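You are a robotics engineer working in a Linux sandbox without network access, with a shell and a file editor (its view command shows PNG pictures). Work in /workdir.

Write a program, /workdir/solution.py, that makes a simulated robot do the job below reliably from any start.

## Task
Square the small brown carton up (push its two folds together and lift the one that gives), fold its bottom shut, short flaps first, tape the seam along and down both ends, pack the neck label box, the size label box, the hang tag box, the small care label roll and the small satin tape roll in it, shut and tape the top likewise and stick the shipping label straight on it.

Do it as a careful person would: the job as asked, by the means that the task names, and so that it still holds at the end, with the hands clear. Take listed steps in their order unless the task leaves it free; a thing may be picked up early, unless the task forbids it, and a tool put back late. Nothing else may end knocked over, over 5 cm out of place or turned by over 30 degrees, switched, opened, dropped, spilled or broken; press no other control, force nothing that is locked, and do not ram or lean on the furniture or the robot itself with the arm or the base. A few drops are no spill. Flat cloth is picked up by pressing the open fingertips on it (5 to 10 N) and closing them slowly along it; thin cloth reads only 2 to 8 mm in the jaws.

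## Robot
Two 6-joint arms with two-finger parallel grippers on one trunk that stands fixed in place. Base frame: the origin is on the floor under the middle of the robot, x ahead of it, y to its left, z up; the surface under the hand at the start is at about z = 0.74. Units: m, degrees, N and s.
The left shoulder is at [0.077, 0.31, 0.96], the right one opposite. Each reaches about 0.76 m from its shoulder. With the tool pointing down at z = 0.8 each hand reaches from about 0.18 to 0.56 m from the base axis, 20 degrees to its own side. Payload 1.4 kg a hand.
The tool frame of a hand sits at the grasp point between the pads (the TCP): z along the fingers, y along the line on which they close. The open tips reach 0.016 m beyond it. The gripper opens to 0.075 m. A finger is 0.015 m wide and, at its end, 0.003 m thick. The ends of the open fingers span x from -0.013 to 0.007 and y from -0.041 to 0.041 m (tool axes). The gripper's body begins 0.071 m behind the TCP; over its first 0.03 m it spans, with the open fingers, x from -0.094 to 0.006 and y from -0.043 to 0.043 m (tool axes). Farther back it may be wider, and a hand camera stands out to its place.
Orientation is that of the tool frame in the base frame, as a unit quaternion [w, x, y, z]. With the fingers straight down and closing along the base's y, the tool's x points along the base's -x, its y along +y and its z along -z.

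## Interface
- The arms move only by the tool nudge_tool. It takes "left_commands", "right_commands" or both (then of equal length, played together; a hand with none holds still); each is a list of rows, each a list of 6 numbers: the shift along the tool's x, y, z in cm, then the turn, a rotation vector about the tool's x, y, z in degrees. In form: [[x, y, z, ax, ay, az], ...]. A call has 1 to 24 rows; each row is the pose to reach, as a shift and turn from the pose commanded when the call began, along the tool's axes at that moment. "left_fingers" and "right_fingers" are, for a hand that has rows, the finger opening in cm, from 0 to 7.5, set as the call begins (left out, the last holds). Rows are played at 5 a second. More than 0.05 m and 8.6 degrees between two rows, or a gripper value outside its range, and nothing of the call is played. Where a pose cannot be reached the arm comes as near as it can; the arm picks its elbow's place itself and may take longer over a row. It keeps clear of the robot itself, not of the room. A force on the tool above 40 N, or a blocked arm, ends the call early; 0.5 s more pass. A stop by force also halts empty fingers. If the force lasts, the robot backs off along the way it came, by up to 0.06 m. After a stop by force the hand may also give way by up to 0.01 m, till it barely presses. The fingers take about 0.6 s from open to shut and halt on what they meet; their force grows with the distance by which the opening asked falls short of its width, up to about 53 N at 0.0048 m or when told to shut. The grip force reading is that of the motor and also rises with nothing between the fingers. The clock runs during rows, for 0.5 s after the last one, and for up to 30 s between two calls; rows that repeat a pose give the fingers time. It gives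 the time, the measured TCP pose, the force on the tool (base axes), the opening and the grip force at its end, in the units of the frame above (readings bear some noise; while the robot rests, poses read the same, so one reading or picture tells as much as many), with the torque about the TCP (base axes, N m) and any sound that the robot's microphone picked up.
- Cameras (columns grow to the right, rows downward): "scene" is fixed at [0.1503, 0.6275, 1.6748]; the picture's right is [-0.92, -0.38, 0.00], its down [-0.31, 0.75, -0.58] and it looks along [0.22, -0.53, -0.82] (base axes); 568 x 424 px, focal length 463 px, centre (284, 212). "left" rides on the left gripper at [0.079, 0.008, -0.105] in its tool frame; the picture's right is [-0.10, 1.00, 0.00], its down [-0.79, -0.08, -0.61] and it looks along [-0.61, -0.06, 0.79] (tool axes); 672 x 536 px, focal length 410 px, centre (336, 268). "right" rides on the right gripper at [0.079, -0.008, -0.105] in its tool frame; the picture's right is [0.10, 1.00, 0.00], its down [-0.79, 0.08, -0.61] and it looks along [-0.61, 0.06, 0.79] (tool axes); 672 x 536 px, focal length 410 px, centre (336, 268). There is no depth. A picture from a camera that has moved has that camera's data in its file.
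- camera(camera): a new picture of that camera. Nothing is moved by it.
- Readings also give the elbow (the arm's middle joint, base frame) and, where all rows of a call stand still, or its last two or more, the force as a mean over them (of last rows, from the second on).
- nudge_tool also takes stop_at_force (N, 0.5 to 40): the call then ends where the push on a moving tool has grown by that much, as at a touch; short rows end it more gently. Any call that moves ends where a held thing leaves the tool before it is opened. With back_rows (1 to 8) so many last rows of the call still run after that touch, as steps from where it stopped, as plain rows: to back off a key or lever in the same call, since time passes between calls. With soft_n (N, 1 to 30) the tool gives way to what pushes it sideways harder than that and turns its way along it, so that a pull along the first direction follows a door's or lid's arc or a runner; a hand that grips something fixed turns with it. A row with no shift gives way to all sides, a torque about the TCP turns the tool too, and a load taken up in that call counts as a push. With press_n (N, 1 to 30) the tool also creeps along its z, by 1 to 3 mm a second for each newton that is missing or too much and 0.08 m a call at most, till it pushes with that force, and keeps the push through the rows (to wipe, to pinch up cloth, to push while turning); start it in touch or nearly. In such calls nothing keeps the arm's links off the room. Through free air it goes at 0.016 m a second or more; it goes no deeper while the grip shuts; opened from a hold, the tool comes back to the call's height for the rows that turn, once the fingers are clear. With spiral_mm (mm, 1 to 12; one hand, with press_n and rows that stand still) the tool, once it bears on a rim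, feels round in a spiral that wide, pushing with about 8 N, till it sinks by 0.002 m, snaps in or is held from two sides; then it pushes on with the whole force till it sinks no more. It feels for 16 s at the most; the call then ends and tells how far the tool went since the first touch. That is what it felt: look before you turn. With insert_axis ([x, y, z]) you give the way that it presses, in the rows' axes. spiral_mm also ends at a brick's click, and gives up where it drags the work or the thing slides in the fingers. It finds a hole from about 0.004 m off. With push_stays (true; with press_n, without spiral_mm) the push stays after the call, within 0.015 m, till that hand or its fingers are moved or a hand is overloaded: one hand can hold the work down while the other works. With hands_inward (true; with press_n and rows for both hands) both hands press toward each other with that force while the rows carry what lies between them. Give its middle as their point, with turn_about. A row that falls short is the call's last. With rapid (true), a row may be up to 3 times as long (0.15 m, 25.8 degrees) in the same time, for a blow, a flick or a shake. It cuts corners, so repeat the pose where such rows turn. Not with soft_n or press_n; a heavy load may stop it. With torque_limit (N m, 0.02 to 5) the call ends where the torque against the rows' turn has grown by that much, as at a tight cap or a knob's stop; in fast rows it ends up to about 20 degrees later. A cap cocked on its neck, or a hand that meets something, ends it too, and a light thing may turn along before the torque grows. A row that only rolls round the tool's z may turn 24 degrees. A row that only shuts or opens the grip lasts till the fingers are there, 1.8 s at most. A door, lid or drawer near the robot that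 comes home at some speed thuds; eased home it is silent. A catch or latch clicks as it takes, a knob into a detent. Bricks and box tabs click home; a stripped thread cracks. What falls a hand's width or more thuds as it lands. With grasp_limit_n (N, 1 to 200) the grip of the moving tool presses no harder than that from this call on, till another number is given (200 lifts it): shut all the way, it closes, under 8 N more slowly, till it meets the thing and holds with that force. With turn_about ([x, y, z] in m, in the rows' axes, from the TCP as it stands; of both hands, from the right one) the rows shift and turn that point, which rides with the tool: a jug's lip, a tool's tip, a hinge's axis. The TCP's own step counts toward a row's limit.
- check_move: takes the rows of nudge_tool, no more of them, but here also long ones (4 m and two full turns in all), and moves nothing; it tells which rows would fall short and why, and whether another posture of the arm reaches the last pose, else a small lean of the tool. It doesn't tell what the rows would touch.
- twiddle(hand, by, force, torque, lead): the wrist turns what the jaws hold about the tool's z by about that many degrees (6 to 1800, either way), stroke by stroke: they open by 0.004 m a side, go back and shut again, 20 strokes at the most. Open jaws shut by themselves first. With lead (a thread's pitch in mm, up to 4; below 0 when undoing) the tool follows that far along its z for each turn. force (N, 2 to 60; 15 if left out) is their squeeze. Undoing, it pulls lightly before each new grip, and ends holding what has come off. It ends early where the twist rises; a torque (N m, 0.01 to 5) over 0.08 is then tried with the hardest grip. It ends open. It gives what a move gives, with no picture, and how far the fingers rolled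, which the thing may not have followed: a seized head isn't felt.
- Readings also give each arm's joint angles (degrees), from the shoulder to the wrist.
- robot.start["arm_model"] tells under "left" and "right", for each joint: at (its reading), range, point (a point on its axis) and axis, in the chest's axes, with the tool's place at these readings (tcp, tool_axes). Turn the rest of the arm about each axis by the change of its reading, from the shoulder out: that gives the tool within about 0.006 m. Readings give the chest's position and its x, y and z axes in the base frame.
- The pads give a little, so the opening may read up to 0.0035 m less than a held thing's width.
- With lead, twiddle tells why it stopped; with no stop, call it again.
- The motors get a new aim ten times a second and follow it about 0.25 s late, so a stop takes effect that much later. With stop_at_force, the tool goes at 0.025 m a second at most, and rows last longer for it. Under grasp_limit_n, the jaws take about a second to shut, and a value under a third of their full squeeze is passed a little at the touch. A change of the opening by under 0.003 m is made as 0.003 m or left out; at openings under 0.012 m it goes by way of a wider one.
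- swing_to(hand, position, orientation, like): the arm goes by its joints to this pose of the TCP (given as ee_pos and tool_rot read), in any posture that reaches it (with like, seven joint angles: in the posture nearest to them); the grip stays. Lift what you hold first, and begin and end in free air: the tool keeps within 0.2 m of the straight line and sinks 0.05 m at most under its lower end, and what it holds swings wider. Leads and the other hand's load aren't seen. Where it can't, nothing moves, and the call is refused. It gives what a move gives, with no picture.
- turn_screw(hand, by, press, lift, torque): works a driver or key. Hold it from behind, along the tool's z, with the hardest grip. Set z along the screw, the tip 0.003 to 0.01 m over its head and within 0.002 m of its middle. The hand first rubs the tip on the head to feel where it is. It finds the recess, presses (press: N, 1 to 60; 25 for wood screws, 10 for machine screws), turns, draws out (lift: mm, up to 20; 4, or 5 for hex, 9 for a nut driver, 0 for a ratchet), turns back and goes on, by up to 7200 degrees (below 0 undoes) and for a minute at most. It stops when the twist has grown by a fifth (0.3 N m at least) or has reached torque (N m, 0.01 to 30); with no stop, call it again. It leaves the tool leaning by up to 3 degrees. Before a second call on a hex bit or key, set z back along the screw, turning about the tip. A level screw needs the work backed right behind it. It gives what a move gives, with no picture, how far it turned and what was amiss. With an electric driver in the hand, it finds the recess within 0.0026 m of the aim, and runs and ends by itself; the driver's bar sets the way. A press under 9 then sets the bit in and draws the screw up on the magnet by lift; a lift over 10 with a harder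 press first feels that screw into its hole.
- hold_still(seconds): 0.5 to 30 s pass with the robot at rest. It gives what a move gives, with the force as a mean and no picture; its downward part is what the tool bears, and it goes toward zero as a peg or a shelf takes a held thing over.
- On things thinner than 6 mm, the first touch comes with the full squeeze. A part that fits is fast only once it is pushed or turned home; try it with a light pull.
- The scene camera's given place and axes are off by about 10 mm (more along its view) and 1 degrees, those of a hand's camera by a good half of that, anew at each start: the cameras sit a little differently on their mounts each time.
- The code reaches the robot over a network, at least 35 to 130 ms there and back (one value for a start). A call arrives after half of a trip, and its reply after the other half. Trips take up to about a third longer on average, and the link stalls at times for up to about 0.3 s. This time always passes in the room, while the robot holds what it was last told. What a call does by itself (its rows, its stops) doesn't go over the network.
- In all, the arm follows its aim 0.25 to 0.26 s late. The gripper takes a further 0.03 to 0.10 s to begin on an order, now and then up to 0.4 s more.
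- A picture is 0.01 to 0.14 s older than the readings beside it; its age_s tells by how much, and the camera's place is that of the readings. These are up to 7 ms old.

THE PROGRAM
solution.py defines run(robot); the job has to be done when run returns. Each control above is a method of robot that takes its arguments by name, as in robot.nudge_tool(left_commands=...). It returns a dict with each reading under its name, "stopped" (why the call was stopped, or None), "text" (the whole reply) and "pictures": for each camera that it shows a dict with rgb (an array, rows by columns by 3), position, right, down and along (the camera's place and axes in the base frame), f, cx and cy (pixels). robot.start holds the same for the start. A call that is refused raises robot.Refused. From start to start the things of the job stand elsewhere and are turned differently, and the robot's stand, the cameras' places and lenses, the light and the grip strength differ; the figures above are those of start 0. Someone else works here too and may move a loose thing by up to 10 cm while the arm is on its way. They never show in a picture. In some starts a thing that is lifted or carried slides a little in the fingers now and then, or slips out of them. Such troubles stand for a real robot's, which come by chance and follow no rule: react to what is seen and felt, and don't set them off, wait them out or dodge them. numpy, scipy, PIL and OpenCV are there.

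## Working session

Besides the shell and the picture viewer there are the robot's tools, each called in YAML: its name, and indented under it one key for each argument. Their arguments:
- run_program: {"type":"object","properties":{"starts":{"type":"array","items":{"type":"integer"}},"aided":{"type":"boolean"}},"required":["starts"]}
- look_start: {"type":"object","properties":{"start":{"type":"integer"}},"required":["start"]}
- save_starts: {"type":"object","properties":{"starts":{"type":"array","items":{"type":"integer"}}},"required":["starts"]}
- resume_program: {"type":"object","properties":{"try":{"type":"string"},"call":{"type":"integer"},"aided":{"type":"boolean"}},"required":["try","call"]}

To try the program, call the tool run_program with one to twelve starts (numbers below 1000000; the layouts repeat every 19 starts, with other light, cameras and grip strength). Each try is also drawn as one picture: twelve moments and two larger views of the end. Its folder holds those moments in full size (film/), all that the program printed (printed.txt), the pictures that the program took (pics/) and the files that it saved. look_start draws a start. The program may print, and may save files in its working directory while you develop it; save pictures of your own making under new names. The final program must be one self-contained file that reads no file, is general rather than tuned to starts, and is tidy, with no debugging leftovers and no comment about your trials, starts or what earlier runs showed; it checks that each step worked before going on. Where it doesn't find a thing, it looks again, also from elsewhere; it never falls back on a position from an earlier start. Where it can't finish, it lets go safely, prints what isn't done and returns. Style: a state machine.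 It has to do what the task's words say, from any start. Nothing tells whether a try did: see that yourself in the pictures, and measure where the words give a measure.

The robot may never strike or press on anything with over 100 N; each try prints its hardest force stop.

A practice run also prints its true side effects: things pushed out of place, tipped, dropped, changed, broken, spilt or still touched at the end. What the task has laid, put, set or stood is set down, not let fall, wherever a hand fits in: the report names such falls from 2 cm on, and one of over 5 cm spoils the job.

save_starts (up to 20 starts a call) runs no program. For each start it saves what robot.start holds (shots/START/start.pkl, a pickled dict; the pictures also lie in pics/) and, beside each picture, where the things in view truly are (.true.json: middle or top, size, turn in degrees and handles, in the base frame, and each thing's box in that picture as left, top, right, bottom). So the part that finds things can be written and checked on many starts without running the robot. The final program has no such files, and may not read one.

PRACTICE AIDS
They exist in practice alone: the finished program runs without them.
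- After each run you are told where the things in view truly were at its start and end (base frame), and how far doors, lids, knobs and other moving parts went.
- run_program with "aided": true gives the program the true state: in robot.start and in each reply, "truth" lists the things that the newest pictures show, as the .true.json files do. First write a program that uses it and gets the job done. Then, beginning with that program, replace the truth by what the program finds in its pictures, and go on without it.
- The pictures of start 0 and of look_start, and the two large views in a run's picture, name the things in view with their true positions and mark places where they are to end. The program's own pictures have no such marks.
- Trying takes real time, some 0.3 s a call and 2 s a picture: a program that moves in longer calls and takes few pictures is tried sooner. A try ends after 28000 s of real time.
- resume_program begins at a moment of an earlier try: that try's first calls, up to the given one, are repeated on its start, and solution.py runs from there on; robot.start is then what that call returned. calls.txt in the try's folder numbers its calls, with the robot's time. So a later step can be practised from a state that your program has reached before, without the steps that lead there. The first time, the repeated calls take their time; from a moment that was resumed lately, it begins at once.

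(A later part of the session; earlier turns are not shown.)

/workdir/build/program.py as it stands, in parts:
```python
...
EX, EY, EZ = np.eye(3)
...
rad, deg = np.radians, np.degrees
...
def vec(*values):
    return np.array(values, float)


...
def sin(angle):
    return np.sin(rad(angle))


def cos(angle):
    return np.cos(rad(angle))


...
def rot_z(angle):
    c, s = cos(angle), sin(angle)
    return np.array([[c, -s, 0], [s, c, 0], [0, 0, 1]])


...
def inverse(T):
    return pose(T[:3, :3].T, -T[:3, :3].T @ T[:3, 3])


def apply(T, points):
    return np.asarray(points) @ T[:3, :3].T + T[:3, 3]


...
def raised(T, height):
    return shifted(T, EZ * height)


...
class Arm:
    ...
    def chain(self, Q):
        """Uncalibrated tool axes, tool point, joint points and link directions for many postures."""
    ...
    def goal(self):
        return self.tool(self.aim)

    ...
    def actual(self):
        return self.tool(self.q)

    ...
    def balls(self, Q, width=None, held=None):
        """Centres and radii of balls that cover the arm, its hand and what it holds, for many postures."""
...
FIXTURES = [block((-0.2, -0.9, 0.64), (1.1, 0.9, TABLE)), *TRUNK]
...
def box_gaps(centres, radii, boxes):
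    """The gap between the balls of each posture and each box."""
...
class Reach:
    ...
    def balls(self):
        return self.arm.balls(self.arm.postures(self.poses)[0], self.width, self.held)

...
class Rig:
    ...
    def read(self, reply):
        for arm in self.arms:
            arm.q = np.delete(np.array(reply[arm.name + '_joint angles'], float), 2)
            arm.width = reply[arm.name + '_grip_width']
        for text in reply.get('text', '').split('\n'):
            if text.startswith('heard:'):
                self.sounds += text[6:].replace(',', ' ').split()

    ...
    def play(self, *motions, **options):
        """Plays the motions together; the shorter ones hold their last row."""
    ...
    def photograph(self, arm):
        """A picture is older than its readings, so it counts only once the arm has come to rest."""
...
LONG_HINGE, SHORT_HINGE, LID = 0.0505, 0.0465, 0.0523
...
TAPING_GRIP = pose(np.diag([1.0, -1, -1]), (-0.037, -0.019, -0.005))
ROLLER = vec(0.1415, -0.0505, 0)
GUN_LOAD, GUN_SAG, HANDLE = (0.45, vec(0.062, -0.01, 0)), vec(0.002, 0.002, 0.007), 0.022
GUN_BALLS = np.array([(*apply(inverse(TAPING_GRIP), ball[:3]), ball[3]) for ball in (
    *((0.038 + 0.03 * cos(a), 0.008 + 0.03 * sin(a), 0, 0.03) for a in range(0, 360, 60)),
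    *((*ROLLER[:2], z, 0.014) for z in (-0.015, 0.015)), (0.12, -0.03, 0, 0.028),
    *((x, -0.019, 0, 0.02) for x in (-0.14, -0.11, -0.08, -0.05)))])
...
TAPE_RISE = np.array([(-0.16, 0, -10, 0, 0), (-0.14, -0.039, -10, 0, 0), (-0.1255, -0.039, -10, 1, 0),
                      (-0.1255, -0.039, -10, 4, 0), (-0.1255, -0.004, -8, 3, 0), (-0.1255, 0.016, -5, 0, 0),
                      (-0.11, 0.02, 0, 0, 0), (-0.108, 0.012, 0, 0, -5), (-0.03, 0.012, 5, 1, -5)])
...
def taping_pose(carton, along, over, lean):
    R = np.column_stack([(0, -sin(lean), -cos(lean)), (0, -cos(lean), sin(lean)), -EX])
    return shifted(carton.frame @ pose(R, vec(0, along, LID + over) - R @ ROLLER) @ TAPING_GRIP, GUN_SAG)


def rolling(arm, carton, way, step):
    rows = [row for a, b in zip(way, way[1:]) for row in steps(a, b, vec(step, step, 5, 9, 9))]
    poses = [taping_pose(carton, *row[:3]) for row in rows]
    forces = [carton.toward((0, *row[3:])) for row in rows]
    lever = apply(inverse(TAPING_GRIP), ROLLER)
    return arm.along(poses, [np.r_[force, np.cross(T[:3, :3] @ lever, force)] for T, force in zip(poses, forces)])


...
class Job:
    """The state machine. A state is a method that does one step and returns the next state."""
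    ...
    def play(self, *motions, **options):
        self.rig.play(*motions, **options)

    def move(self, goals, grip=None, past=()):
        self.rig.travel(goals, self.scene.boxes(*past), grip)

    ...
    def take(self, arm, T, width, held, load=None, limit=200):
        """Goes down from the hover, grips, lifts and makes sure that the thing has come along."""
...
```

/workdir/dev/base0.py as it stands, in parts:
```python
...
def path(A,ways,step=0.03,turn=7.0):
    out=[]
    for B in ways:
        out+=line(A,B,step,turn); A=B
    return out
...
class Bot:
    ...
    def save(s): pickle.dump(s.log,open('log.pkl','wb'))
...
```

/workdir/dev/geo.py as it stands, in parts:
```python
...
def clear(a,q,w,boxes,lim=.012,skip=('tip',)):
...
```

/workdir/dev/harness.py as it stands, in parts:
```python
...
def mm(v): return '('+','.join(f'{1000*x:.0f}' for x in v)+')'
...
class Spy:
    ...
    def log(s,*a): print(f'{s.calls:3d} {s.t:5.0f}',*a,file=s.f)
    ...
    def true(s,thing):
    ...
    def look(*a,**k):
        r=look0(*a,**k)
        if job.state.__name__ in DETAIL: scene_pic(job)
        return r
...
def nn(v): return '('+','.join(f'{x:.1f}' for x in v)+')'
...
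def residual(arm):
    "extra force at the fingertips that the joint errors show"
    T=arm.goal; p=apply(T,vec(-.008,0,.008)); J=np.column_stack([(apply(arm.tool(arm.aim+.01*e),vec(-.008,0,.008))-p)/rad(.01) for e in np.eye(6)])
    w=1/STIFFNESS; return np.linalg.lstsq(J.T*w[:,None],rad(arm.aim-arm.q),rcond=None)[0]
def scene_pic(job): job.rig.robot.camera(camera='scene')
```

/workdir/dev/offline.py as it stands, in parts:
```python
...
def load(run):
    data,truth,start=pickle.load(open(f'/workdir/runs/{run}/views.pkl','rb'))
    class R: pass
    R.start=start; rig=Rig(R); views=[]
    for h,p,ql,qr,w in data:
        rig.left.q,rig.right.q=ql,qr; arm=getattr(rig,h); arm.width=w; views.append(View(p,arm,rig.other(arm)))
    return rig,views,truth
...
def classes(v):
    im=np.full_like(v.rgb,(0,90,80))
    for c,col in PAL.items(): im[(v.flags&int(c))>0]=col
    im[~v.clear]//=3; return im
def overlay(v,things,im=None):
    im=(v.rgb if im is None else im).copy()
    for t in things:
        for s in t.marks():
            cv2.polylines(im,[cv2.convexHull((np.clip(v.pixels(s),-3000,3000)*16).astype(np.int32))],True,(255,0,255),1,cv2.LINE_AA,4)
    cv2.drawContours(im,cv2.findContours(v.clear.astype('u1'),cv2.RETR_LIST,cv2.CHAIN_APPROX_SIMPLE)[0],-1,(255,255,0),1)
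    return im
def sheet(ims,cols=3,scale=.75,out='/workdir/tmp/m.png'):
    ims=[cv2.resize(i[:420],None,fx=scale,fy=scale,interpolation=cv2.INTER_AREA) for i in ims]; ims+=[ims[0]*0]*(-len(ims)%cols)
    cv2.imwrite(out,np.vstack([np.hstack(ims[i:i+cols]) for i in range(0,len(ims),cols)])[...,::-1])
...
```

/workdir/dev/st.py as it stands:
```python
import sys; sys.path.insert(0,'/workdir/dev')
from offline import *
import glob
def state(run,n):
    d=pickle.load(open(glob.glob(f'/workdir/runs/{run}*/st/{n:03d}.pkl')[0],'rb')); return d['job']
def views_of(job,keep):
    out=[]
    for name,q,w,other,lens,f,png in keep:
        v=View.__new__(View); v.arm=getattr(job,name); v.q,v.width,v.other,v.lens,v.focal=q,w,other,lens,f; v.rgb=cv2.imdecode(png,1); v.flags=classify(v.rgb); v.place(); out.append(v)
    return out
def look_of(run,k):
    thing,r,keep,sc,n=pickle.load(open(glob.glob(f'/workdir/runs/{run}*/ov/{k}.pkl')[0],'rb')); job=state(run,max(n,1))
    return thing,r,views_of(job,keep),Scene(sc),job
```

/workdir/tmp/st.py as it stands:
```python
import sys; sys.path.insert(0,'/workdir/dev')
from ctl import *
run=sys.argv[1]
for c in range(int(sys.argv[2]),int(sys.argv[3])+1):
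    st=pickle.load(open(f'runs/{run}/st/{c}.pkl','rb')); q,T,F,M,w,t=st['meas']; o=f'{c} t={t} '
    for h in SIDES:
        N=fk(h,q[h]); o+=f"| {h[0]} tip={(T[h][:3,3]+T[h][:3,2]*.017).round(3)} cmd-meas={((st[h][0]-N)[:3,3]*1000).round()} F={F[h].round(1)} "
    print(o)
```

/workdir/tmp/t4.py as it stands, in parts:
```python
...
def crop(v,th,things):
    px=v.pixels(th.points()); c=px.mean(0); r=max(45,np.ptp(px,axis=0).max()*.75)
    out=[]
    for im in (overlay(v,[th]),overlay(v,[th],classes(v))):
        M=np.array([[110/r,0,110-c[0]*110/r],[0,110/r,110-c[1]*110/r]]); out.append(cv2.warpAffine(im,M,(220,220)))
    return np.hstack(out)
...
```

View /workdir/tmp/m.png

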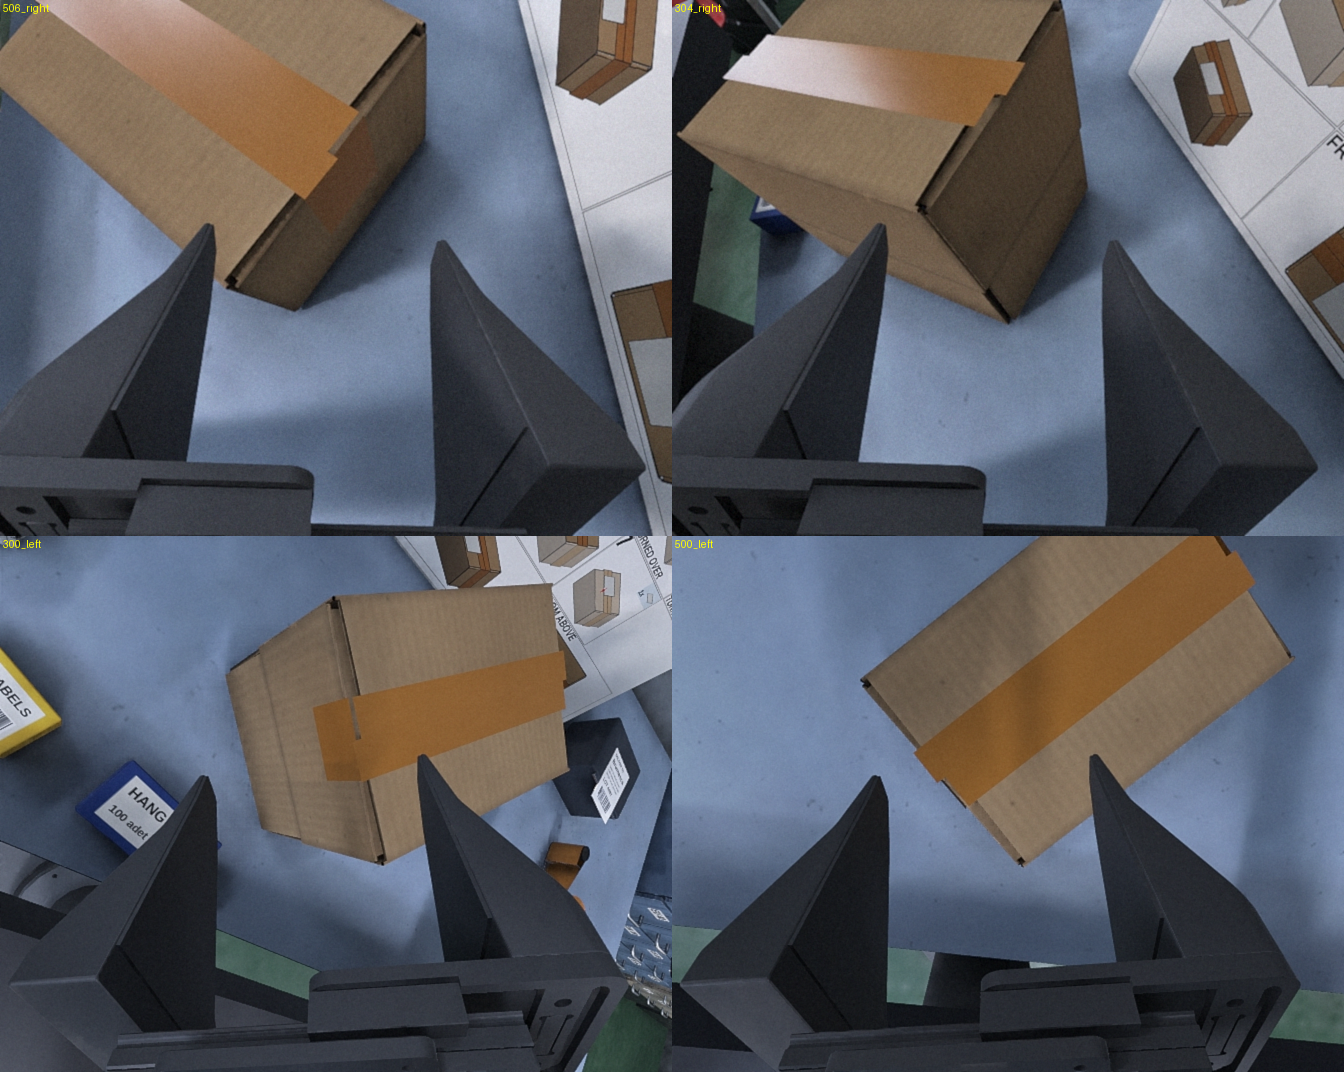

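```bash
cd /workdir; python - <<'E'
import json,glob
f=sorted(glob.glob('shots/11/pics/*scene*.true.json'))[0]
d=json.load(open(f)); d=d if isinstance(d,list) else d.get('things',d)
for t in d:
    if 'gun' in t['name'] or 'label' in t['name'] and 'ship' in t['name'] or t['name']=='small brown carton': print(t)
print([t['name'] for t in d])
E
cat solution.py; cat dev/ed.py dev/build.py; sed -n 1,200p src/j_layout.py
```

```text
{'name': 'small brown carton', 'centre': [0.417, -0.082, 0.742], 'size': [0.22, 0.101, 0.004], 'yaw': -86.0, 'tilt': 0, 'foot_top_z': [0.74, 0.743]}
{'name': 'shipping label', 'centre': [0.599, -0.407, 0.815], 'size': [0.064, 0.1, 0.0], 'yaw': -103.0, 'tilt': 0, 'foot_top_z': [0.814, 0.816], 'box': [396, 261, 460, 276]}
{'name': 'red tape gun', 'centre': [0.382, -0.491, 0.769], 'size': [0.307, 0.125, 0.058], 'yaw': -11.0, 'tilt': 0, 'foot_top_z': [0.74, 0.798], 'handles': [[0.287, -0.49, 0.769]], 'box': [242, 296, 442, 353]}
['small brown carton', 'neck label box', 'small brown carton inside', 'size label box', 'hang tag box', 'small care label roll', 'small satin tape roll', 'shipping label', 'red tape gun', 'small brown carton left bottom flap', 'small brown carton right bottom flap', 'small brown carton left wall', 'small brown carton back bottom flap', 'small brown carton front bottom flap', 'small brown carton right wall', 'small brown carton left top flap']
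import sys,os; sys.path.insert(0,'/workdir/dev')
import harness
from harness import *
DETAIL.update(('fold_short_flaps','fold_far_flap','fold_near_flap'))
def run(robot):
    k=os.getcwd().split('start')[-1]
    harness.run(robot, resume=('063_start'+k,{'7':19,'11':17,'3':14,'0':17}[k]), edit=scene_pic, most=1)
def sub(f,*pairs):
    import glob
    p=glob.glob(f'/workdir/src/{f}_*.py')[0]; s=open(p).read()
    for a,b in zip(pairs[::2],pairs[1::2]):
        assert s.count(a)==1,(s.count(a),a); s=s.replace(a,b)
    open(p,'w').write(s)
def between(f,a,b,new):
    import glob
    p=glob.glob(f'/workdir/src/{f}_*.py')[0]; s=open(p).read(); assert s.count(a)==1,(s.count(a),a)
    i=s.index(a); j=s.index(b,i+1) if b else len(s); open(p,'w').write(s[:i]+new+s[j:])
"""python dev/build.py [final] : concatenates src/*.py to build/program.py (and to solution.py with 'final')."""
import glob,sys
text=''.join(open(f).read().rstrip('\n').lstrip('\n')+'\n\n\n' for f in sorted(glob.glob('/workdir/src/*.py'))).rstrip('\n')+'\n'
open('/workdir/build/program.py','w').write(text)
if 'final' in sys.argv: open('/workdir/solution.py','w').write(text)
compile(text,'program.py','exec'); print(text.count('\n'),'lines; longest',max(map(len,text.split('\n'))))
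# --------------------------------------------------------------------------------- where each step takes place

SHIFTS = sorted(itertools.product(np.arange(-0.08, 0.061, 0.02), np.arange(-0.08, 0.161, 0.02), (0, -8, 8)))
GOODS_TOP = TABLE + 0.048


def gap(points, boxes):
    return box_gaps(points[None], 0.0, boxes).min()


def low(points):
    return KDTree(np.vstack([points[points[:, 2] < GOODS_TOP, :2], (9, 9)]))


def stood_up(blank):
    x, y, _ = blank.over(-0.037, 0.008, 0)
    return Carton(x, y, blank.yaw, 'inverted', HANGING)


class Layout:
    """Chooses a station for each step, within reach and clear of what must stay."""

    def __init__(self, rig, scene, table):
        self.arms = self.left, self.right = rig.arms
        self.scene, self.table = scene, table
        gun = scene['tape gun']
        self.fixed = scene.boxes(scene['carton'], gun, *GOODS)
        self.parked = self.parking(gun)
        self.before, after = self.fixed + gun.boxes(), self.fixed + self.parked.boxes()
        self.blank = self.station(Carton(0.42, 0.01, -3), self.erecting, self.before)
        self.bottom = self.station(Carton(0.41, -0.02, 43, 'inverted', 90), self.closing, after)
        self.spit = self.station(Carton(0.39, 0.01, 0, 'inverted', 90), self.turning, after)
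        self.top = self.station(Carton(0.41, -0.02, 43, 'upright', 90), self.closing, after)
        cartons = passing(sheared(stood_up(self.blank)), self.bottom) + passing(self.bottom, self.spit)
        points = [lattice(carton.boxes()) for carton in cartons]
        for cartons, reaches in (self.erecting(self.blank), self.closing(self.bottom), self.turning(self.spit)):
            points += [lattice(carton.boxes()) for carton in cartons] + [reach.points() for reach in reaches]
        self.needed = np.vstack(points)

    def merit(self, cartons, reaches, boxes):
        points = lattice([box for carton in cartons for box in carton.boxes()], 0.04)
        value = min(1.0, gap(points, TRUNK + boxes) / 0.02,
                    1 + self.table.margin(np.array([carton.over(0, 0, 0) for carton in cartons])).min() / 0.04 - 3)
        return min([value] + [reach.ease(boxes) for reach in reaches])

    def station(self, nominal, script, boxes):
        def cost(carton):
            return 4 * math.dist(carton.place[:2], nominal.place[:2]) + abs(carton.yaw - nominal.yaw) / 60

        return easiest([nominal.placed(nominal.place + shift) for shift in SHIFTS],
                       lambda carton: self.merit(*script(carton), boxes), cost)[0]

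    def erecting(self, blank):
        walls, stood = (2, 30, 70, OVERBEND), stood_up(blank)
        standing = [stood, replace(stood, yaw=stood.yaw - 5, wall=90.0), sheared(stood)]
        reaches = [Reach(self.left, [fence_pose(blank, wall) for wall in walls]),
                   Reach(self.right, [arc_pose(blank, wall) for wall in walls]),
                   Reach(self.right, sum(self.righting(replace(blank, wall=SPRUNG), stood), [])[2:], 0.05)]
        reaches += [Reach(arm, [pinch_pose(arm, carton, 0.01) for carton in standing], 0.04) for arm in self.arms]
        return [replace(blank, wall=wall) for wall in walls] + standing, reaches

    def righting(self, tube, stood):
        def merit(parts):
            entry, swing = parts
            return min(self.right.room(entry[2:] + swing) / 8, 1, Reach(self.right, entry, 0.06).clearance([]))

        return max((righting_poses(tube, stood, slant) for slant in (30, 25, 35, 20, 40)), key=merit)

    def closing(self, carton):
        reaches = [Reach(arm, [pinch_pose(arm, carton, 0.01)], 0.04) for arm in self.arms]
        for arm, folds in ((self.right, (RIGHT_FOLD, LEFT_FOLD)), (self.left, (FAR_FOLD, NEAR_FOLD))):
            reaches += [Reach(arm, [fold.pose(carton, angle) for angle in (0, 20, 45, 95)])
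                        for fold in folds]
        way = [*TAPE_RISE[[0, 1, 6]], *TAPE_FALL[[0, 2]], *TAPE_CUT[2:]]
        reaches += [Reach(self.right, [BRIDGE.pose(carton, 100), pin_pose(carton)]),
                    Reach(self.right, [taping_pose(carton, *row[:3]) for row in way], HANDLE, GUN_BALLS)]
        if carton.stance == 'inverted':
            reaches += self.caging(carton)
        else:
            slant = self.label_slant(self.scene['shipping label'], carton)
            reaches += [Reach(self.right, [laying_pose(carton, slant, up) for up in (-0.008, 0.04)], 0.015)]
        return [carton], reaches

    def caging(self, carton):
        return [Reach(arm, [cage_pose(arm, carton), cage_pose(arm, carton, 0.015, 0.04)], 0.05) for arm in self.arms]

    def turning(self, carton):
        upright = replace(carton, stance='upright')
        stages = ((SPIT_GRIP, 0, 0.02), (SPIT_CLEAR, 0), (SPIT_CLEAR, 80), (SPIT_CLEAR, SPIT_ROLL),
                  (SPIT_DOWN, SPIT_ROLL), (SPIT_DOWN, SPIT_ROLL, 0.025))
        reaches = [Reach(arm, [spit_pose(arm, carton, *stage) for stage in stages]) for arm in self.arms]
        reaches += [Reach(arm, [pinch_pose(arm, upright, 0.01)], 0.04) for arm in self.arms]
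        berths = [(good, BERTHS[good.name]) for good in GOODS]
        reaches.append(Reach(self.left, [Grasp(self.left, good, berth.pitch, berth.offset).pose(
            berth.holding(good, upright)) for good, berth in berths], 0.06))
        return [carton, upright], reaches + self.caging(carton)

    def label_slant(self, label, carton):
        """The angle at which the hand takes the label, so that it can both peel it off and lay it."""
        boxes = self.scene.boxes(carton, label, self.scene['label feeder'], self.parked, *GOODS)
        boxes += self.parked.boxes() + carton.shut().boxes()

        def merit(slant):
            laying = [laying_pose(carton, slant, up) for up in (-0.008, 0.04)]
            return min(Reach(self.right, peeling_poses(label, slant), 0.03).ease(boxes), self.right.room(laying) / 6)

        return easiest(range(-60, 16, 15), merit, lambda slant: abs(slant + 30) / 200)[0]

    def parking(self, gun):
        """Where the gun waits, turned so that the wrist can take it the way round that taping needs."""
        shape = apply(inverse(gun.frame), lattice(gun.boxes()))

        def merit(place):
            grips = [place.frame @ grip for grip in (TURNING_GRIP, TAPING_GRIP)]
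            value = min(Reach(self.right, grips + [raised(T, 0.05) for T in grips], 0.05).ease(self.fixed),
                        self.table.margin(place.at(0.04, 0, 0)) / 0.06,
                        1.5 + self.table.margin(apply(place.frame, shape)).min() / 0.06)
            way = [T @ inverse(TURNING_GRIP) for T in line(gun.frame @ TURNING_GRIP, grips[0], 0.03, 15)]
            return min(value, gap(np.vstack([apply(T, shape) for T in way]), self.fixed) / 0.025)

        def cost(place):
            inward = apply(place.frame, shape)[:, 1].max() + 0.35
            return math.dist(place.place[:2], gun.place[:2]) + 4 * max(0, inward) + abs(place.yaw - gun.yaw) / 500

        spots = itertools.product(np.arange(-0.1, 0.53, 0.025), np.arange(-0.7, -0.39, 0.025))
        places = [Gun(x, y, gun.yaw + wrap(self.right.bearing(vec(x, y)) + turn - gun.yaw))
                  for x, y in spots for turn in (76, 90, -76)]
        return easiest(places, merit, cost)[0]

    def route(self, blank):
        """The places through which the flat carton is dragged to its station."""
        end = self.blank
        vias = (blank, replace(blank, yaw=end.yaw), replace(end, yaw=blank.yaw), replace(blank, y=end.y))
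        routes = [passing(blank, via, turn=3) + passing(via, end, turn=3) for via in vias]
        return min(routes, key=lambda route: len(route) / 2000 + sum(
            max(0, 0.015 - gap(lattice(carton.boxes(), 0.04), self.before)) for carton in route))

    def keep_out(self, blank):
        """The points near the table that the carton and the hands pass before the packing."""
        points = np.vstack([self.needed, *(lattice(carton.boxes()) for carton in (blank, *self.route(blank)))])
        return low(points)

    def dragging(self, arm, route):
        options = [(k / 50 + abs(turn) / 200, drag_poses(arm, route, spot, turn))
                   for k, spot in enumerate(DRAG_SPOTS[arm.name]) for turn in (0, -45, 45)]
        return easiest(options, lambda option: Reach(arm, option[1]).ease(self.before),
                       lambda option: option[0])[0][1]

    def anchor(self, carton):
        """The way of pinning the carton that leaves most room for the gun and the arm that holds it."""
        way = self.right.joints([taping_pose(carton, *row[:3]) for row in (*TAPE_FALL, *TAPE_CUT[:-1])])
        passing_arm, walls = self.right.balls(way, HANDLE, GUN_BALLS), self.scene.boxes(carton)

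        def merit(T):
            reach = Reach(self.left, [T])
            return min(reach.ease(FIXTURES + walls), ball_gaps(*reach.balls(), *passing_arm).min() / 0.025)

        return easiest(anchor_poses(carton), merit)[0]


def grasps(arm, good, boxes, pitches=(10, 25, -5, 40, 52, -20), offsets=(0.0,), skews=(0.0,)):
    """The ways in which an arm can take a good as it stands, the plainest first."""
    bearing = arm.bearing(good.place)
    along = bearing + wrap(good.yaw - bearing, 180)
    yaws = [bearing + turn for turn in (0, -30, 30, -60, 60, -90, 90)] if good.round else [along, along + 180]
    for skew, offset, yaw, pitch in itertools.product(skews, offsets, yaws, pitches):
        grasp = Grasp(arm, replace(good, yaw=yaw), pitch, offset, skew)
        if grasp.reach().ease(boxes) > 0.6:
            yield grasp


class Stowage:
    """Keeps the goods that wait to be packed out of the way, and where the left hand can fetch them."""
    DIRECT, HANDY, AWKWARD, STRANDED = range(4)

    def __init__(self, layout, waiting, carton, keep_out=None):
        self.arms, self.scene, self.table = layout.arms, layout.scene, layout.table
        self.waiting, self.carton = [self.scene[name] for name in waiting], carton
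        self.keep_out = keep_out or low(lattice(carton.boxes()))

    def later(self, good):
        """What is on the table when it is this good's turn."""
        packed = self.waiting[:[other.name for other in self.waiting].index(good.name) + 1]
        return self.scene.boxes(self.carton, *packed) + self.carton.boxes()

    def fetching(self, good, boxes):
        """How easily the good is then fetched, and the grasp."""
        berth, (left, right) = BERTHS[good.name], self.arms
        for grade, ways in enumerate((grasps(left, good, boxes, [berth.pitch], [berth.offset]),
                                      grasps(left, good, boxes), grasps(right, good, boxes))):
            for grasp in ways:
                return grade, grasp
        return self.STRANDED, None

    def in_the_way(self, good):
        return self.keep_out.query(lattice(good.boxes())[:, :2])[0].min() < 0.016

    def misplaced(self):
        return [good for good in self.waiting
                if self.in_the_way(good) or self.fetching(good, self.later(good))[0] == self.STRANDED]
```

```bash
cd /workdir; sed -n '220,224p' runs/069_start11/calls.txt; cat >> dev/harness.py <<'E'
def gunshow(job,tag):
    "true roller centre in the carton's frame (across, along, over the lid) and the gun's true axis"
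    spy=job.rig.robot; scene_pic(job); g=spy.truth.get('red tape gun'); c=job.carton; I=inverse(c.frame)@spy.to_world
    exp=inverse(c.frame)@job.right.actual@inverse(TAPING_GRIP)
    if not g: spy.log('GUN',tag,'unseen',job.rig.sounds); return
    m,h=apply(I,vec(*g['centre'])),apply(I,vec(*g['handles'][0]))
    H=vec(-.0935,-.019,0); d=m-h; ang=math.atan2(-d[1],-d[2])-math.atan2(.019,.0935)
    R=np.column_stack([(0,-math.sin(ang),-math.cos(ang)),(0,-math.cos(ang),math.sin(ang)),-EX])
    spy.log('GUN',tag,'centre',mm(m-EZ*LID),'read',mm(exp[:3,3]-EZ*LID),'lean %.1f'%deg(ang),'dx',mm(d[:1]),'roller',mm(m+R@ROLLER-EZ*LID),'read',mm(apply(exp,ROLLER)-EZ*LID),g['yaw'],g['tilt'],'res',nn(rot_z(-c.yaw)@residual(job.right)),job.rig.sounds,spy.true(c))
E
cat > solution.py <<'E'
import sys,os; sys.path.insert(0,'/workdir/dev')
import harness
from harness import *
def tape(self):
    left, right, carton = self.left, self.right, self.carton
    gun = self.eyes.look(self.scene['tape gun'], [right])
    scene_pic(self); self.rig.robot.log(self.rig.robot.true(gun), self.rig.robot.truth.get('red tape gun'))
    T = gun.frame @ TAPING_GRIP
    self.move({right: raised(T, 0.06)}, 0.05)
    self.take(right, T, HANDLE, GUN_BALLS, GUN_LOAD)
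    self.move({right: taping_pose(carton, *TAPE_RISE[0, :3])}, past=[gun])
    self.rig.sounds.clear()
    gunshow(self,'start')
    self.play(rolling(right, carton, TAPE_RISE[:4], 0.012)); gunshow(self,'4N')
    self.rig.photograph(left)
    last=TAPE_RISE[3]
    for row in [(-0.1255,-0.039,-10,5.5,0),(-0.1255,-0.039,-10,7,0),(-0.1255,-0.039,-3,5,0),(-0.1255,-0.039,-17,5,0),(-0.1255,-0.03,-10,7,0)]:
        if self.rig.sounds: break
        self.play(rolling(right, carton, np.array([last,row,row]), 0.012)); gunshow(self,str(row)); last=vec(*row)
    return None
P.Job.tape=tape
def run(robot):
    harness.run(robot, resume=('069_start11',20), most=1)
E
```

```text
220 381.6 s nudge_tool
221 381.6 s camera
222 381.8 s camera
223 384.3 s nudge_tool
224 384.3 s camera
```

resume_program:
  try: "069_start11"
  call: 222
  aided: true

```text
start 11: the program ran to its end; ended at 407 s after 19 calls; force stops 0; side effects: ship carton front bottom is still touched; ship gun is still touched; ship carton back bottom is still touched; picture: runs/070_start11/film.png
truly, at the start (base frame, m): small brown carton middle [0.417, -0.082, 0.742], turned -86.0 degrees; neck label box middle [0.559, 0.243, 0.757], turned 61.0 degrees; small brown carton inside top [0.372, -0.085, 0.818], turned -86.0 degrees; size label box middle [0.266, 0.254, 0.755], turned -112.0 degrees; hang tag box middle [0.353, 0.115, 0.758], turned 98.0 degrees; small care label roll middle [0.385, 0.277, 0.756], turned 178.0 degrees; small satin tape roll middle [0.517, 0.112, 0.756], turned 46.0 degrees; shipping label middle [0.599, -0.407, 0.815], turned -103.0 degrees; red tape gun middle [0.382, -0.491, 0.769], turned -11.0 degrees; small brown carton left bottom flap middle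 [0.33, -0.052, 0.748], turned to 0.0 degrees (shut 90.0, open 0.0); small brown carton right bottom flap middle [0.343, -0.272, 0.744], turned to -0.0 degrees (shut 90.0, open 0.0); small brown carton left wall middle [0.414, -0.047, 0.748], turned to 2.0 degrees (shut 90.0, open 0.0); small brown carton back bottom flap middle [0.337, -0.237, 0.751], turned to 0.0 degrees (shut 90.0, open 0.0); small brown carton front bottom flap middle [0.328, -0.088, 0.742], turned to 0.0 degrees (shut 90.0, open 0.0); small brown carton right wall middle [0.428, -0.267, 0.744], turned to 2.0 degrees (shut 90.0, open 0.0); small brown carton left top flap middle [0.499, -0.042, 0.748], turned to 0.0 degrees (shut 90.0, open 0.0)
truly, at the end (base frame, m): small brown carton middle [0.36, -0.043, 0.866], turned -41.0 degrees; small brown carton inside top [0.411, 0.014, 0.911], turned -41.0 degrees; size label box middle [0.266, 0.254, 0.755], turned -112.0 degrees; hang tag box middle [0.236, 0.122, 0.758], turned -105.0 degrees; small care label roll middle [0.378, 0.32, 0.756], turned -173.0 degrees; shipping label middle [0.599, -0.407, 0.815], turned -103.0 degrees; small brown carton left bottom flap middle [0.357, 0.06, 0.913], turned to 90.0 degrees (shut 90.0, open 0.0); small brown carton front bottom flap middle [0.385, -0.014, 0.917], turned to 90.3 degrees (shut 90.0, open 0.0); red tape gun middle [0.55, -0.115, 1.018], turned 151.0 degrees; small brown carton back bottom flap middle [0.441, 0.039, 0.92], turned to 85.7 degrees (shut 90.0, open 0.0); small brown carton left wall middle [0.33, 0.086, 0.866], turned to 87.4 degrees (shut 90.0, open 0.0); small brown carton right bottom flap middle [0.47, -0.035, 0.913], turned to 90.0 degrees (shut 90.0, open 0.0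); small brown carton back wall middle [0.467, 0.068, 0.866], turned to 92.6 degrees (shut 90.0, open 0.0); small brown carton left top flap middle [0.329, 0.087, 0.781], turned to -0.9 degrees (shut 90.0, open 0.0); small brown carton front top flap middle [0.36, -0.043, 0.778], turned to -0.5 degrees (shut 90.0, open 0.0); small brown carton right wall middle [0.497, -0.062, 0.866], turned to 87.4 degrees (shut 90.0, open 0.0)
truly, parts that move: small brown carton left bottom flap turns from 90 (shut) to 0 (open) degrees: 0 at the start, 0 to 105.4 on the way, 90 at the end; small brown carton right bottom flap turns from 90 (shut) to 0 (open) degrees: -0 at the start, -0.4 to 115.1 on the way, 90 at the end; small brown carton left wall turns from 90 (shut) to 0 (open) degrees: 2 at the start, 2 to 91.5 on the way, 87.4 at the end; small brown carton back bottom flap turns from 90 (shut) to 0 (open) degrees: 0 at the start, -6.2 to 90.3 on the way, 85.7 at the end; small brown carton front bottom flap turns from 90 (shut) to 0 (open) degrees: 0 at the start, 0 to 90.3 on the way, 90.3 at the end; small brown carton right wall turns from 90 (shut) to 0 (open) degrees: 2 at the start, 2 to 91.5 on the way, 87.4 at the end; small brown carton left top flap turns from 90 (shut) to 0 (open) degrees: 0 at the start, -1 to 0 on the way, -0.9 at the end; small brown carton back wall turns from 90 (shut) to 0 (open) degrees: 88.5 at the start, 88.5 to 92.6 on the way, 92.6 at the end
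end 21 None 1
```

```bash
cd /workdir; cut -c1-260 runs/070_start11/log.txt | grep -vE 'take|travel'; ls runs/070_start11/pics
```

```text
222   382 STATE 20 tape
224   384     fit q0.63 tape gun (352,-500) 42.3 |  [ov0]
225   384  None
232   401 GUN start centre (4,-231,125) read (5,-230,131) lean -12.4 dx (-3) roller (4,-151,-3) read (3,-153,2) 144.0 89 res (-2.2,-0.1,0.4) [] err (-1,3,-1) 0 tilt 90 l90 f90 b86 W87 r90
233   403   :[] R lag(0,1,-5) F[11, -2, -5] w21.9 | err (-1,3,-1) 0 tilt 90 l90 f90 b86 W87 r90
234   403 GUN 4N centre (3,-202,89) read (3,-199,94) lean -11.5 dx (-1) roller (3,-125,-40) read (2,-124,-36) 143.0 89 res (-0.9,-0.2,0.3) [] err (-1,3,-1) 0 tilt 90 l90 f90 b86 W87 r90
236   404   :[] R lag(-0,2,-5) F[14, -4, -4] w21.9 | err (-1,3,-1) 0 tilt 90 l90 f90 b86 W87 r90
237   404 GUN (-0.1255, -0.039, -10, 5.5, 0) centre (3,-202,89) read (4,-198,94) lean -11.5 dx (-1) roller (3,-125,-40) read (2,-122,-36) 142.0 89 res (-1.3,-0.2,0.2) [] err (-1,3,-1) 0 tilt 90 l90 f90 b86 W87 r90
238   405   :[] R lag(-3,5,-4) F[13, -4, -5] w21.9 | err (-2,6,-1) 1 tilt 90 l90 f90 b86 W87 r90
239   405 GUN (-0.1255, -0.039, -10, 7, 0) centre (4,-198,89) read (5,-194,94) lean -12.0 dx (-2) roller (4,-119,-39) read (3,-118,-35) 143.0 89 res (-2.3,-0.5,0.3) [] err (-2,6,-1) 1 tilt 90 l90 f90 b86 W87 r90
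240   406   TEXT heard: rip
240   406   :[] R lag(-1,3,-3) F[13, -2, -4] w21.9 | err (-2,6,-1) 2 tilt 90 l90 f90 b86 W87 r90
241   406 GUN (-0.1255, -0.039, -3, 5, 0) centre (4,-183,99) read (4,-180,104) lean -5.6 dx (-2) roller (4,-119,-37) read (3,-118,-34) 151.0 89 res (-1.3,-0.6,0.4) ['rip'] err (-2,6,-1) 2 tilt 90 l90 f90 b86 W87 r90
263_scene.json
263_scene.png
265_right.json
265_right.png
266_scene.json
266_scene.png
273_scene.json
273_scene.png
275_scene.json
275_scene.png
276_left.json
276_left.png
278_scene.json
278_scene.png
280_scene.json
280_scene.png
282_scene.json
282_scene.png
```

```bash
cd /workdir; python - <<'E'
s=open('solution.py').read()
a=s.index("    self.play(rolling(right, carton, TAPE_RISE[:4]"); b=s.index("    return None")
s=s[:a]+'''    W=np.array([(-0.16, 0, -10, 0, 0), (-0.14, -0.043, -10, 0, 0), (-0.1255, -0.043, -10, 1, 0),(-0.1255, -0.043, -10, 3, 0)])
    self.play(rolling(right, carton, W, 0.012)); gunshow(self,'3N')
    last=W[3]
    for row in [(-0.1255,-0.037,-10,3,0),(-0.1255,-0.031,-10,4,0),(-0.1255,-0.025,-10,5,0),(-0.1255,-0.019,-10,6,0),(-0.1255,-0.013,-3,4,0)]:
        if self.rig.sounds: break
        self.play(rolling(right, carton, np.array([last,(*last[:3],*row[3:]),row,row]), 0.003)); gunshow(self,str(row)); last=vec(*row)
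'''+s[b:]
open('solution.py','w').write(s)
E
cd runs/070_start11/pics; python - <<'E'
from PIL import Image
ims=[Image.open(f'{n}_scene.png').crop((190,140,400,330)).resize((630,570),Image.LANCZOS) for n in (275,282)]
M=Image.new('RGB',(1260,570)); [M.paste(i,(630*k,0)) for k,i in enumerate(ims)]; M.save('/workdir/tmp/m.png')
E
```

```text
(no output)
```

resume_program:
  try: "069_start11"
  call: 222
  aided: true

```text
start 11: the program ran to its end; ended at 406 s after 16 calls; force stops 0; side effects: ship carton front bottom is still touched; ship gun is still touched; ship carton back bottom is still touched; picture: runs/071_start11/film.png
truly, at the start (base frame, m): small brown carton middle [0.417, -0.082, 0.742], turned -86.0 degrees; neck label box middle [0.559, 0.243, 0.757], turned 61.0 degrees; small brown carton inside top [0.372, -0.085, 0.818], turned -86.0 degrees; size label box middle [0.266, 0.254, 0.755], turned -112.0 degrees; hang tag box middle [0.353, 0.115, 0.758], turned 98.0 degrees; small care label roll middle [0.385, 0.277, 0.756], turned 178.0 degrees; small satin tape roll middle [0.517, 0.112, 0.756], turned 46.0 degrees; shipping label middle [0.599, -0.407, 0.815], turned -103.0 degrees; red tape gun middle [0.382, -0.491, 0.769], turned -11.0 degrees; small brown carton left bottom flap middle [0.33, -0.052, 0.748], turned to 0.0 degrees (shut 90.0, open 0.0); small brown carton right bottom flap middle [0.343, -0.272, 0.744], turned to -0.0 degrees (shut 90.0, open 0.0); small brown carton left wall middle [0.414, -0.047, 0.748], turned to 2.0 degrees (shut 90.0, open 0.0); small brown carton back bottom flap middle [0.337, -0.237, 0.751], turned to 0.0 degrees (shut 90.0, open 0.0); small brown carton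 front bottom flap middle [0.328, -0.088, 0.742], turned to 0.0 degrees (shut 90.0, open 0.0); small brown carton right wall middle [0.428, -0.267, 0.744], turned to 2.0 degrees (shut 90.0, open 0.0); small brown carton left top flap middle [0.499, -0.042, 0.748], turned to 0.0 degrees (shut 90.0, open 0.0)
truly, at the end (base frame, m): small brown carton middle [0.361, -0.046, 0.866], turned -43.0 degrees; small brown carton inside top [0.413, 0.01, 0.911], turned -43.0 degrees; size label box middle [0.266, 0.254, 0.755], turned -112.0 degrees; hang tag box middle [0.236, 0.122, 0.758], turned -105.0 degrees; small care label roll middle [0.378, 0.32, 0.756], turned -173.0 degrees; shipping label middle [0.599, -0.407, 0.815], turned -103.0 degrees; small brown carton left bottom flap middle [0.36, 0.057, 0.913], turned to 90.0 degrees (shut 90.0, open 0.0); small brown carton front bottom flap middle [0.387, -0.018, 0.917], turned to 90.3 degrees (shut 90.0, open 0.0); red tape gun middle [0.562, -0.131, 1.011], turned 142.0 degrees; small brown carton back bottom flap middle [0.444, 0.034, 0.92], turned to 85.7 degrees (shut 90.0, open 0.0); small brown carton left wall middle [0.333, 0.084, 0.866], turned to 87.4 degrees (shut 90.0, open 0.0); small brown carton right bottom flap middle [0.47, -0.041, 0.913], turned to 90.0 degrees (shut 90.0, open 0.0); small brown carton back wall middle [0.47, 0.062, 0.866], turned to 92.6 degrees (shut 90.0, open 0.0); small brown carton front top flap middle [0.36, -0.046, 0.778], turned to -0.8 degrees (shut 90.0, open 0.0); small brown carton right wall middle [0.497, -0.068, 0.866], turned to 87.4 degrees (shut 90.0, open 0.0); small brown carton right top flap middle [0.497, -0.067, 0.782], turned to 1.0 degrees (shut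 90.0, open 0.0)
truly, parts that move: small brown carton left bottom flap turns from 90 (shut) to 0 (open) degrees: 0 at the start, 0 to 90 on the way, 90 at the end; small brown carton right bottom flap turns from 90 (shut) to 0 (open) degrees: -0 at the start, -0 to 90 on the way, 90 at the end; small brown carton left wall turns from 90 (shut) to 0 (open) degrees: 2 at the start, 2 to 87.4 on the way, 87.4 at the end; small brown carton back bottom flap turns from 90 (shut) to 0 (open) degrees: 0 at the start, 0 to 85.7 on the way, 85.7 at the end; small brown carton front bottom flap turns from 90 (shut) to 0 (open) degrees: 0 at the start, 0 to 90.3 on the way, 90.3 at the end; small brown carton right wall turns from 90 (shut) to 0 (open) degrees: 2 at the start, 2 to 87.4 on the way, 87.4 at the end; small brown carton left top flap turns from 90 (shut) to 0 (open) degrees: 0 at the start, -1 to 0 on the way, -1 at the end; small brown carton back wall turns from 90 (shut) to 0 (open) degrees: 92.6 at the start, 92.6 to 92.6 on the way, 92.6 at the end
end 21 None 1
```

```bash
cd /workdir; cut -c1-260 runs/071_start11/log.txt | grep -E 'GUN'
```

```text
232   401 GUN start centre (4,-230,124) read (5,-230,129) lean -12.8 dx (-2) roller (4,-149,-3) read (2,-152,1) 143.0 89 res (-2.3,-0.1,0.5) [] err (-1,3,-1) 0 tilt 90 l90 f90 b86 W87 r90
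234   403 GUN 3N centre (2,-203,86) read (3,-201,92) lean -11.5 dx (-1) roller (2,-125,-43) read (2,-125,-38) 141.0 89 res (-0.6,-0.0,0.3) [] err (-1,3,-1) 0 tilt 90 l90 f90 b86 W87 r90
236   404 GUN (-0.1255, -0.037, -10, 3, 0) centre (2,-203,86) read (3,-201,92) lean -12.0 dx (-2) roller (2,-124,-42) read (1,-124,-38) 142.0 89 res (-1.6,0.1,0.1) [] err (-1,3,-1) 0 tilt 90 l90 f90 b86 W87 r90
238   406 GUN (-0.1255, -0.031, -10, 4, 0) centre (0,-203,92) read (2,-200,99) lean -12.0 dx (-2) roller (0,-124,-36) read (1,-124,-31) 142.0 89 res (-1.4,0.4,0.2) ['rip'] err (-1,3,-1) 0 tilt 90 l90 f90 b86 W87 r90
```

```bash
cd /workdir; cat > tmp/t6.py <<'E'
import sys; sys.path.insert(0,'/workdir/dev')
from st import *
job=state('069',44)
for a in job.arms:
    print(a.name,a.q,a.goal[:3,3],a.goal[:3,2])
    c,r=a.balls(a.q); print(box_gaps(c,r,FIXTURES))
import json
for n in (556,558):
    print(json.load(open(f'runs/069_start11/pics/{n}_left.json')))
E
python tmp/t6.py; sed -n '/^50[4-9]\|^51/p' runs/069_start11/log.txt | cut -c1-150; cat dev/dry3.py
```

```text
left [ 50.  -12.8 150.7  75.  140.6 -55.2] [0.22 0.34 0.96] [ 0.39  0.76 -0.52]
[[0.16 0.05 0.19]]
right [-27.7  -6.9  96.8  72.   80.7 -28.8] [ 0.3  -0.42  1.04] [ 0.33 -0.01 -0.94]
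[[0.28 0.17 0.24]]
{'position': [0.3841, -0.17, 1.0953], 'right': [-0.1294, -0.7696, 0.6252], 'down': [-0.9653, 0.2418, 0.0979], 'along': [-0.2265, -0.591, -0.7742], 'f': 410.2, 'cx': 336.0, 'cy': 268.0, 'age_s': 0.026}
{'position': [0.3716, 0.3092, 1.0877], 'right': [0.9364, -0.1986, 0.2892], 'down': [-0.1385, -0.9667, -0.2152], 'along': [0.3224, 0.1614, -0.9327], 'f': 410.2, 'cx': 336.0, 'cy': 268.0, 'age_s': 0.04}
504   914   check_label/look/seek/shoot/travel:[2476] L lag(-1,2,-3) | err (-0,1,-0) -1 tilt 90 f90 b90 r90
505   914     find q0.00 shipping label (455,14) 135.2 | err (3,2) z845 -1 tilt 0 [ov37]
506   916   TEXT left hand out of reach, approached as far as the arm can: row 6 (row 6: the arm would meet the robot's body; short by 0.01 m and 2.0 
508   918   check_label/look/seek/shoot/travel:[2476] L lag(0,0,0) | err (-0,1,-0) -1 tilt 90 f90 b90 r90
508   918 PRINT check_label: a move was stopped (out of reach)
509   919   let_go:[] L lag(-0,0,-0) F[-3, -3, 0] w75.0 R lag(0,0,0) F[0, 0, 0] w30.3 | err (-0,1,-0) -1 tilt 90 f90 b90 r90
510   920   TEXT left hand out of reach, approached as far as the arm can: row 2 (row 2: the arm would meet the robot's body; short by 0.007 m and 0.0
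512   921   let_go/lift:[] L lag(0,0,0) F[-1, -2, 0] w75.0 | err (-0,1,-0) -1 tilt 90 f90 b90 r90
513   922   let_go/lift:[] R lag(3,-1,-1) F[-5, 2, -5] w30.3 | err (-0,1,-0) -1 tilt 90 f90 b90 r90
513   922 STATE 44 check_label
"""python dev/dry3.py K.. : whole Job on an ideal fake robot, scenes from tmp/sceneK.pkl; looks return what is expected."""
import sys,os,time,traceback; sys.path.insert(0,'/workdir/dev'); sys.path.insert(0,'/workdir/build')
import program as P
from dry2 import *
np.set_printoptions(suppress=True,precision=3,linewidth=200)
class Fake3(Fake):
    block=None; pics=0
    def nudge_tool(s,**k):
        for h in s.T:
            if k.get(h+'_fingers')==0 and s.block: k[h+'_fingers']=s.block*100
        return super().nudge_tool(**k)
    def reply(s):
        r=super().reply()
        if s.rig:
            for a in s.rig.arms: pass
        return r
def dry(k,verbose=True):
    R=Fake3(k%19); job=P.Job(R); R.rig=job.rig; sc,tb=pickle.load(open(f'/workdir/tmp/scene{k}.pkl','rb'))
    def survey():
        job.scene.update(sc); return tb
    job.eyes.survey=survey
    def photo(arm): R.pics+=1; return type('V',(),dict(camera=arm.tool(arm.aim)@arm.lens,arm=arm))()
    job.rig.photograph=photo
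    job.eyes.match=lambda states,views,spreads: job.scene.note(states[0])
    def share(points,normal,colour,arm):
        job.eyes.shoot({arm: points}, job.scene.boxes(), (0.2, 0.36), (20, 85), side=3 * unit(normal + EZ)); return 1.0
    job.eyes.share=share
    job.check_lag=lambda *a: None
    play=job.rig.play
    def ideal(*m,**o):
        play(*m,**o)
        for a in job.arms: a.q=a.aim
    job.rig.play=ideal
    take=job.take
    def take2(arm,T,width,*a,**kw):
        R.block=width
        try: take(arm,T,width,*a,**kw)
        finally: R.block=None
    job.take=take2
    req=P.require
    def require(c,t):
        if not c and not any(w in t for w in ('missed','slid off','no label')): req(c,t)
    P.require=require
    out=[]; n=0
    while job.state:
        name=job.state.__name__; t0,c0=R.t,time.process_time(); b=sum(job.setbacks.values())
        job.step(); out.append(f'{name} {R.t-t0:.0f}s/{time.process_time()-c0:.1f}')
        if name=='survey':
            L=job.layout; print(k,'blank',L.blank.place,'bottom',L.bottom.place,'spit',L.spit.place,'top',L.top.place,'gun',sc['tape gun'].place,'->',L.parked.place)
        if sum(job.setbacks.values())>b: n+=1
        if n>=2: break
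    P.require=req
    if verbose: print(k,', '.join(out))
    print(k,'time',round(R.t),'calls',R.calls,'pics',R.pics,'done',len(job.done)); return job
if __name__=='__main__':
    for k in sys.argv[1:]:
        if k.isdigit():
            try: dry(int(k),'-q' not in sys.argv)
            except Exception: traceback.print_exc(limit=-3)
```

```bash
cd /workdir; cat > tmp/t6.py <<'E'
import sys; sys.path.insert(0,'/workdir/dev')
from st import *
job=state('069',44); a=job.left
R,p,pts,_=a.chain(a.q); print([x[0].round(3) for x in pts])
c,r=a.balls(a.q); c=c[0]
sh,el=pts[0][0],pts[1][0]
for k,(x,rr) in enumerate(zip(c[:-9],r[:-9])):
    t=np.clip((x-sh)@(el-sh)/((el-sh)@(el-sh)),0,1); d=np.linalg.norm(x-sh-t*(el-sh))-rr
    b=np.linalg.norm(x-vec(*a.root[:2],min(x[2],.96)))-rr
    if min(d,b)<.09: print(k,x.round(3),rr,'upper %.3f base %.3f'%(d,b))
E
python tmp/t6.py
```

```text
[array([0.07, 0.28, 0.96]), array([0.04, 0.33, 1.22]), array([0.17, 0.17, 1.08]), array([0.14, 0.2 , 1.01])]
15 [0.15 0.32 0.95] 0.012 upper 0.077 base 0.083
17 [0.15 0.33 0.99] 0.014 upper 0.075 base 0.084
19 [0.14 0.31 0.96] 0.014 upper 0.061 base 0.069
21 [0.13 0.3  0.94] 0.014 upper 0.050 base 0.059
23 [0.12 0.29 0.93] 0.013 upper 0.049 base 0.053
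24 [0.14 0.27 0.94] 0.015 upper 0.054 base 0.067
25 [0.15 0.26 0.93] 0.015 upper 0.074 base 0.088
28 [0.14 0.28 0.96] 0.015 upper 0.055 base 0.071
29 [0.16 0.27 0.95] 0.015 upper 0.075 base 0.091
32 [0.15 0.29 0.98] 0.015 upper 0.065 base 0.079
33 [0.17 0.28 0.98] 0.015 upper 0.083 base 0.098
36 [0.16 0.3  1.  ] 0.015 upper 0.076 base 0.092
40 [0.16 0.24 0.98] 0.031 upper 0.071 base 0.090
41 [0.15 0.22 1.  ] 0.031 upper 0.076 base 0.095
42 [0.14 0.2  1.01] 0.031 upper 0.084 base 0.105
```

```bash
cd /workdir; cat > tmp/t6.py <<'E'
import sys; sys.path.insert(0,'/workdir/dev')
from st import *
ims=[]
for k in (3,16,20,5,1,21):
    thing,r,views,sc,job=look_of('069',k); v=views[0]
    ims+=[overlay(v,[r[0]]),overlay(v,[r[0]],classes(v))]
sheet(ims,4,.6)
E
python tmp/t6.py
```

```text
(no output)
```

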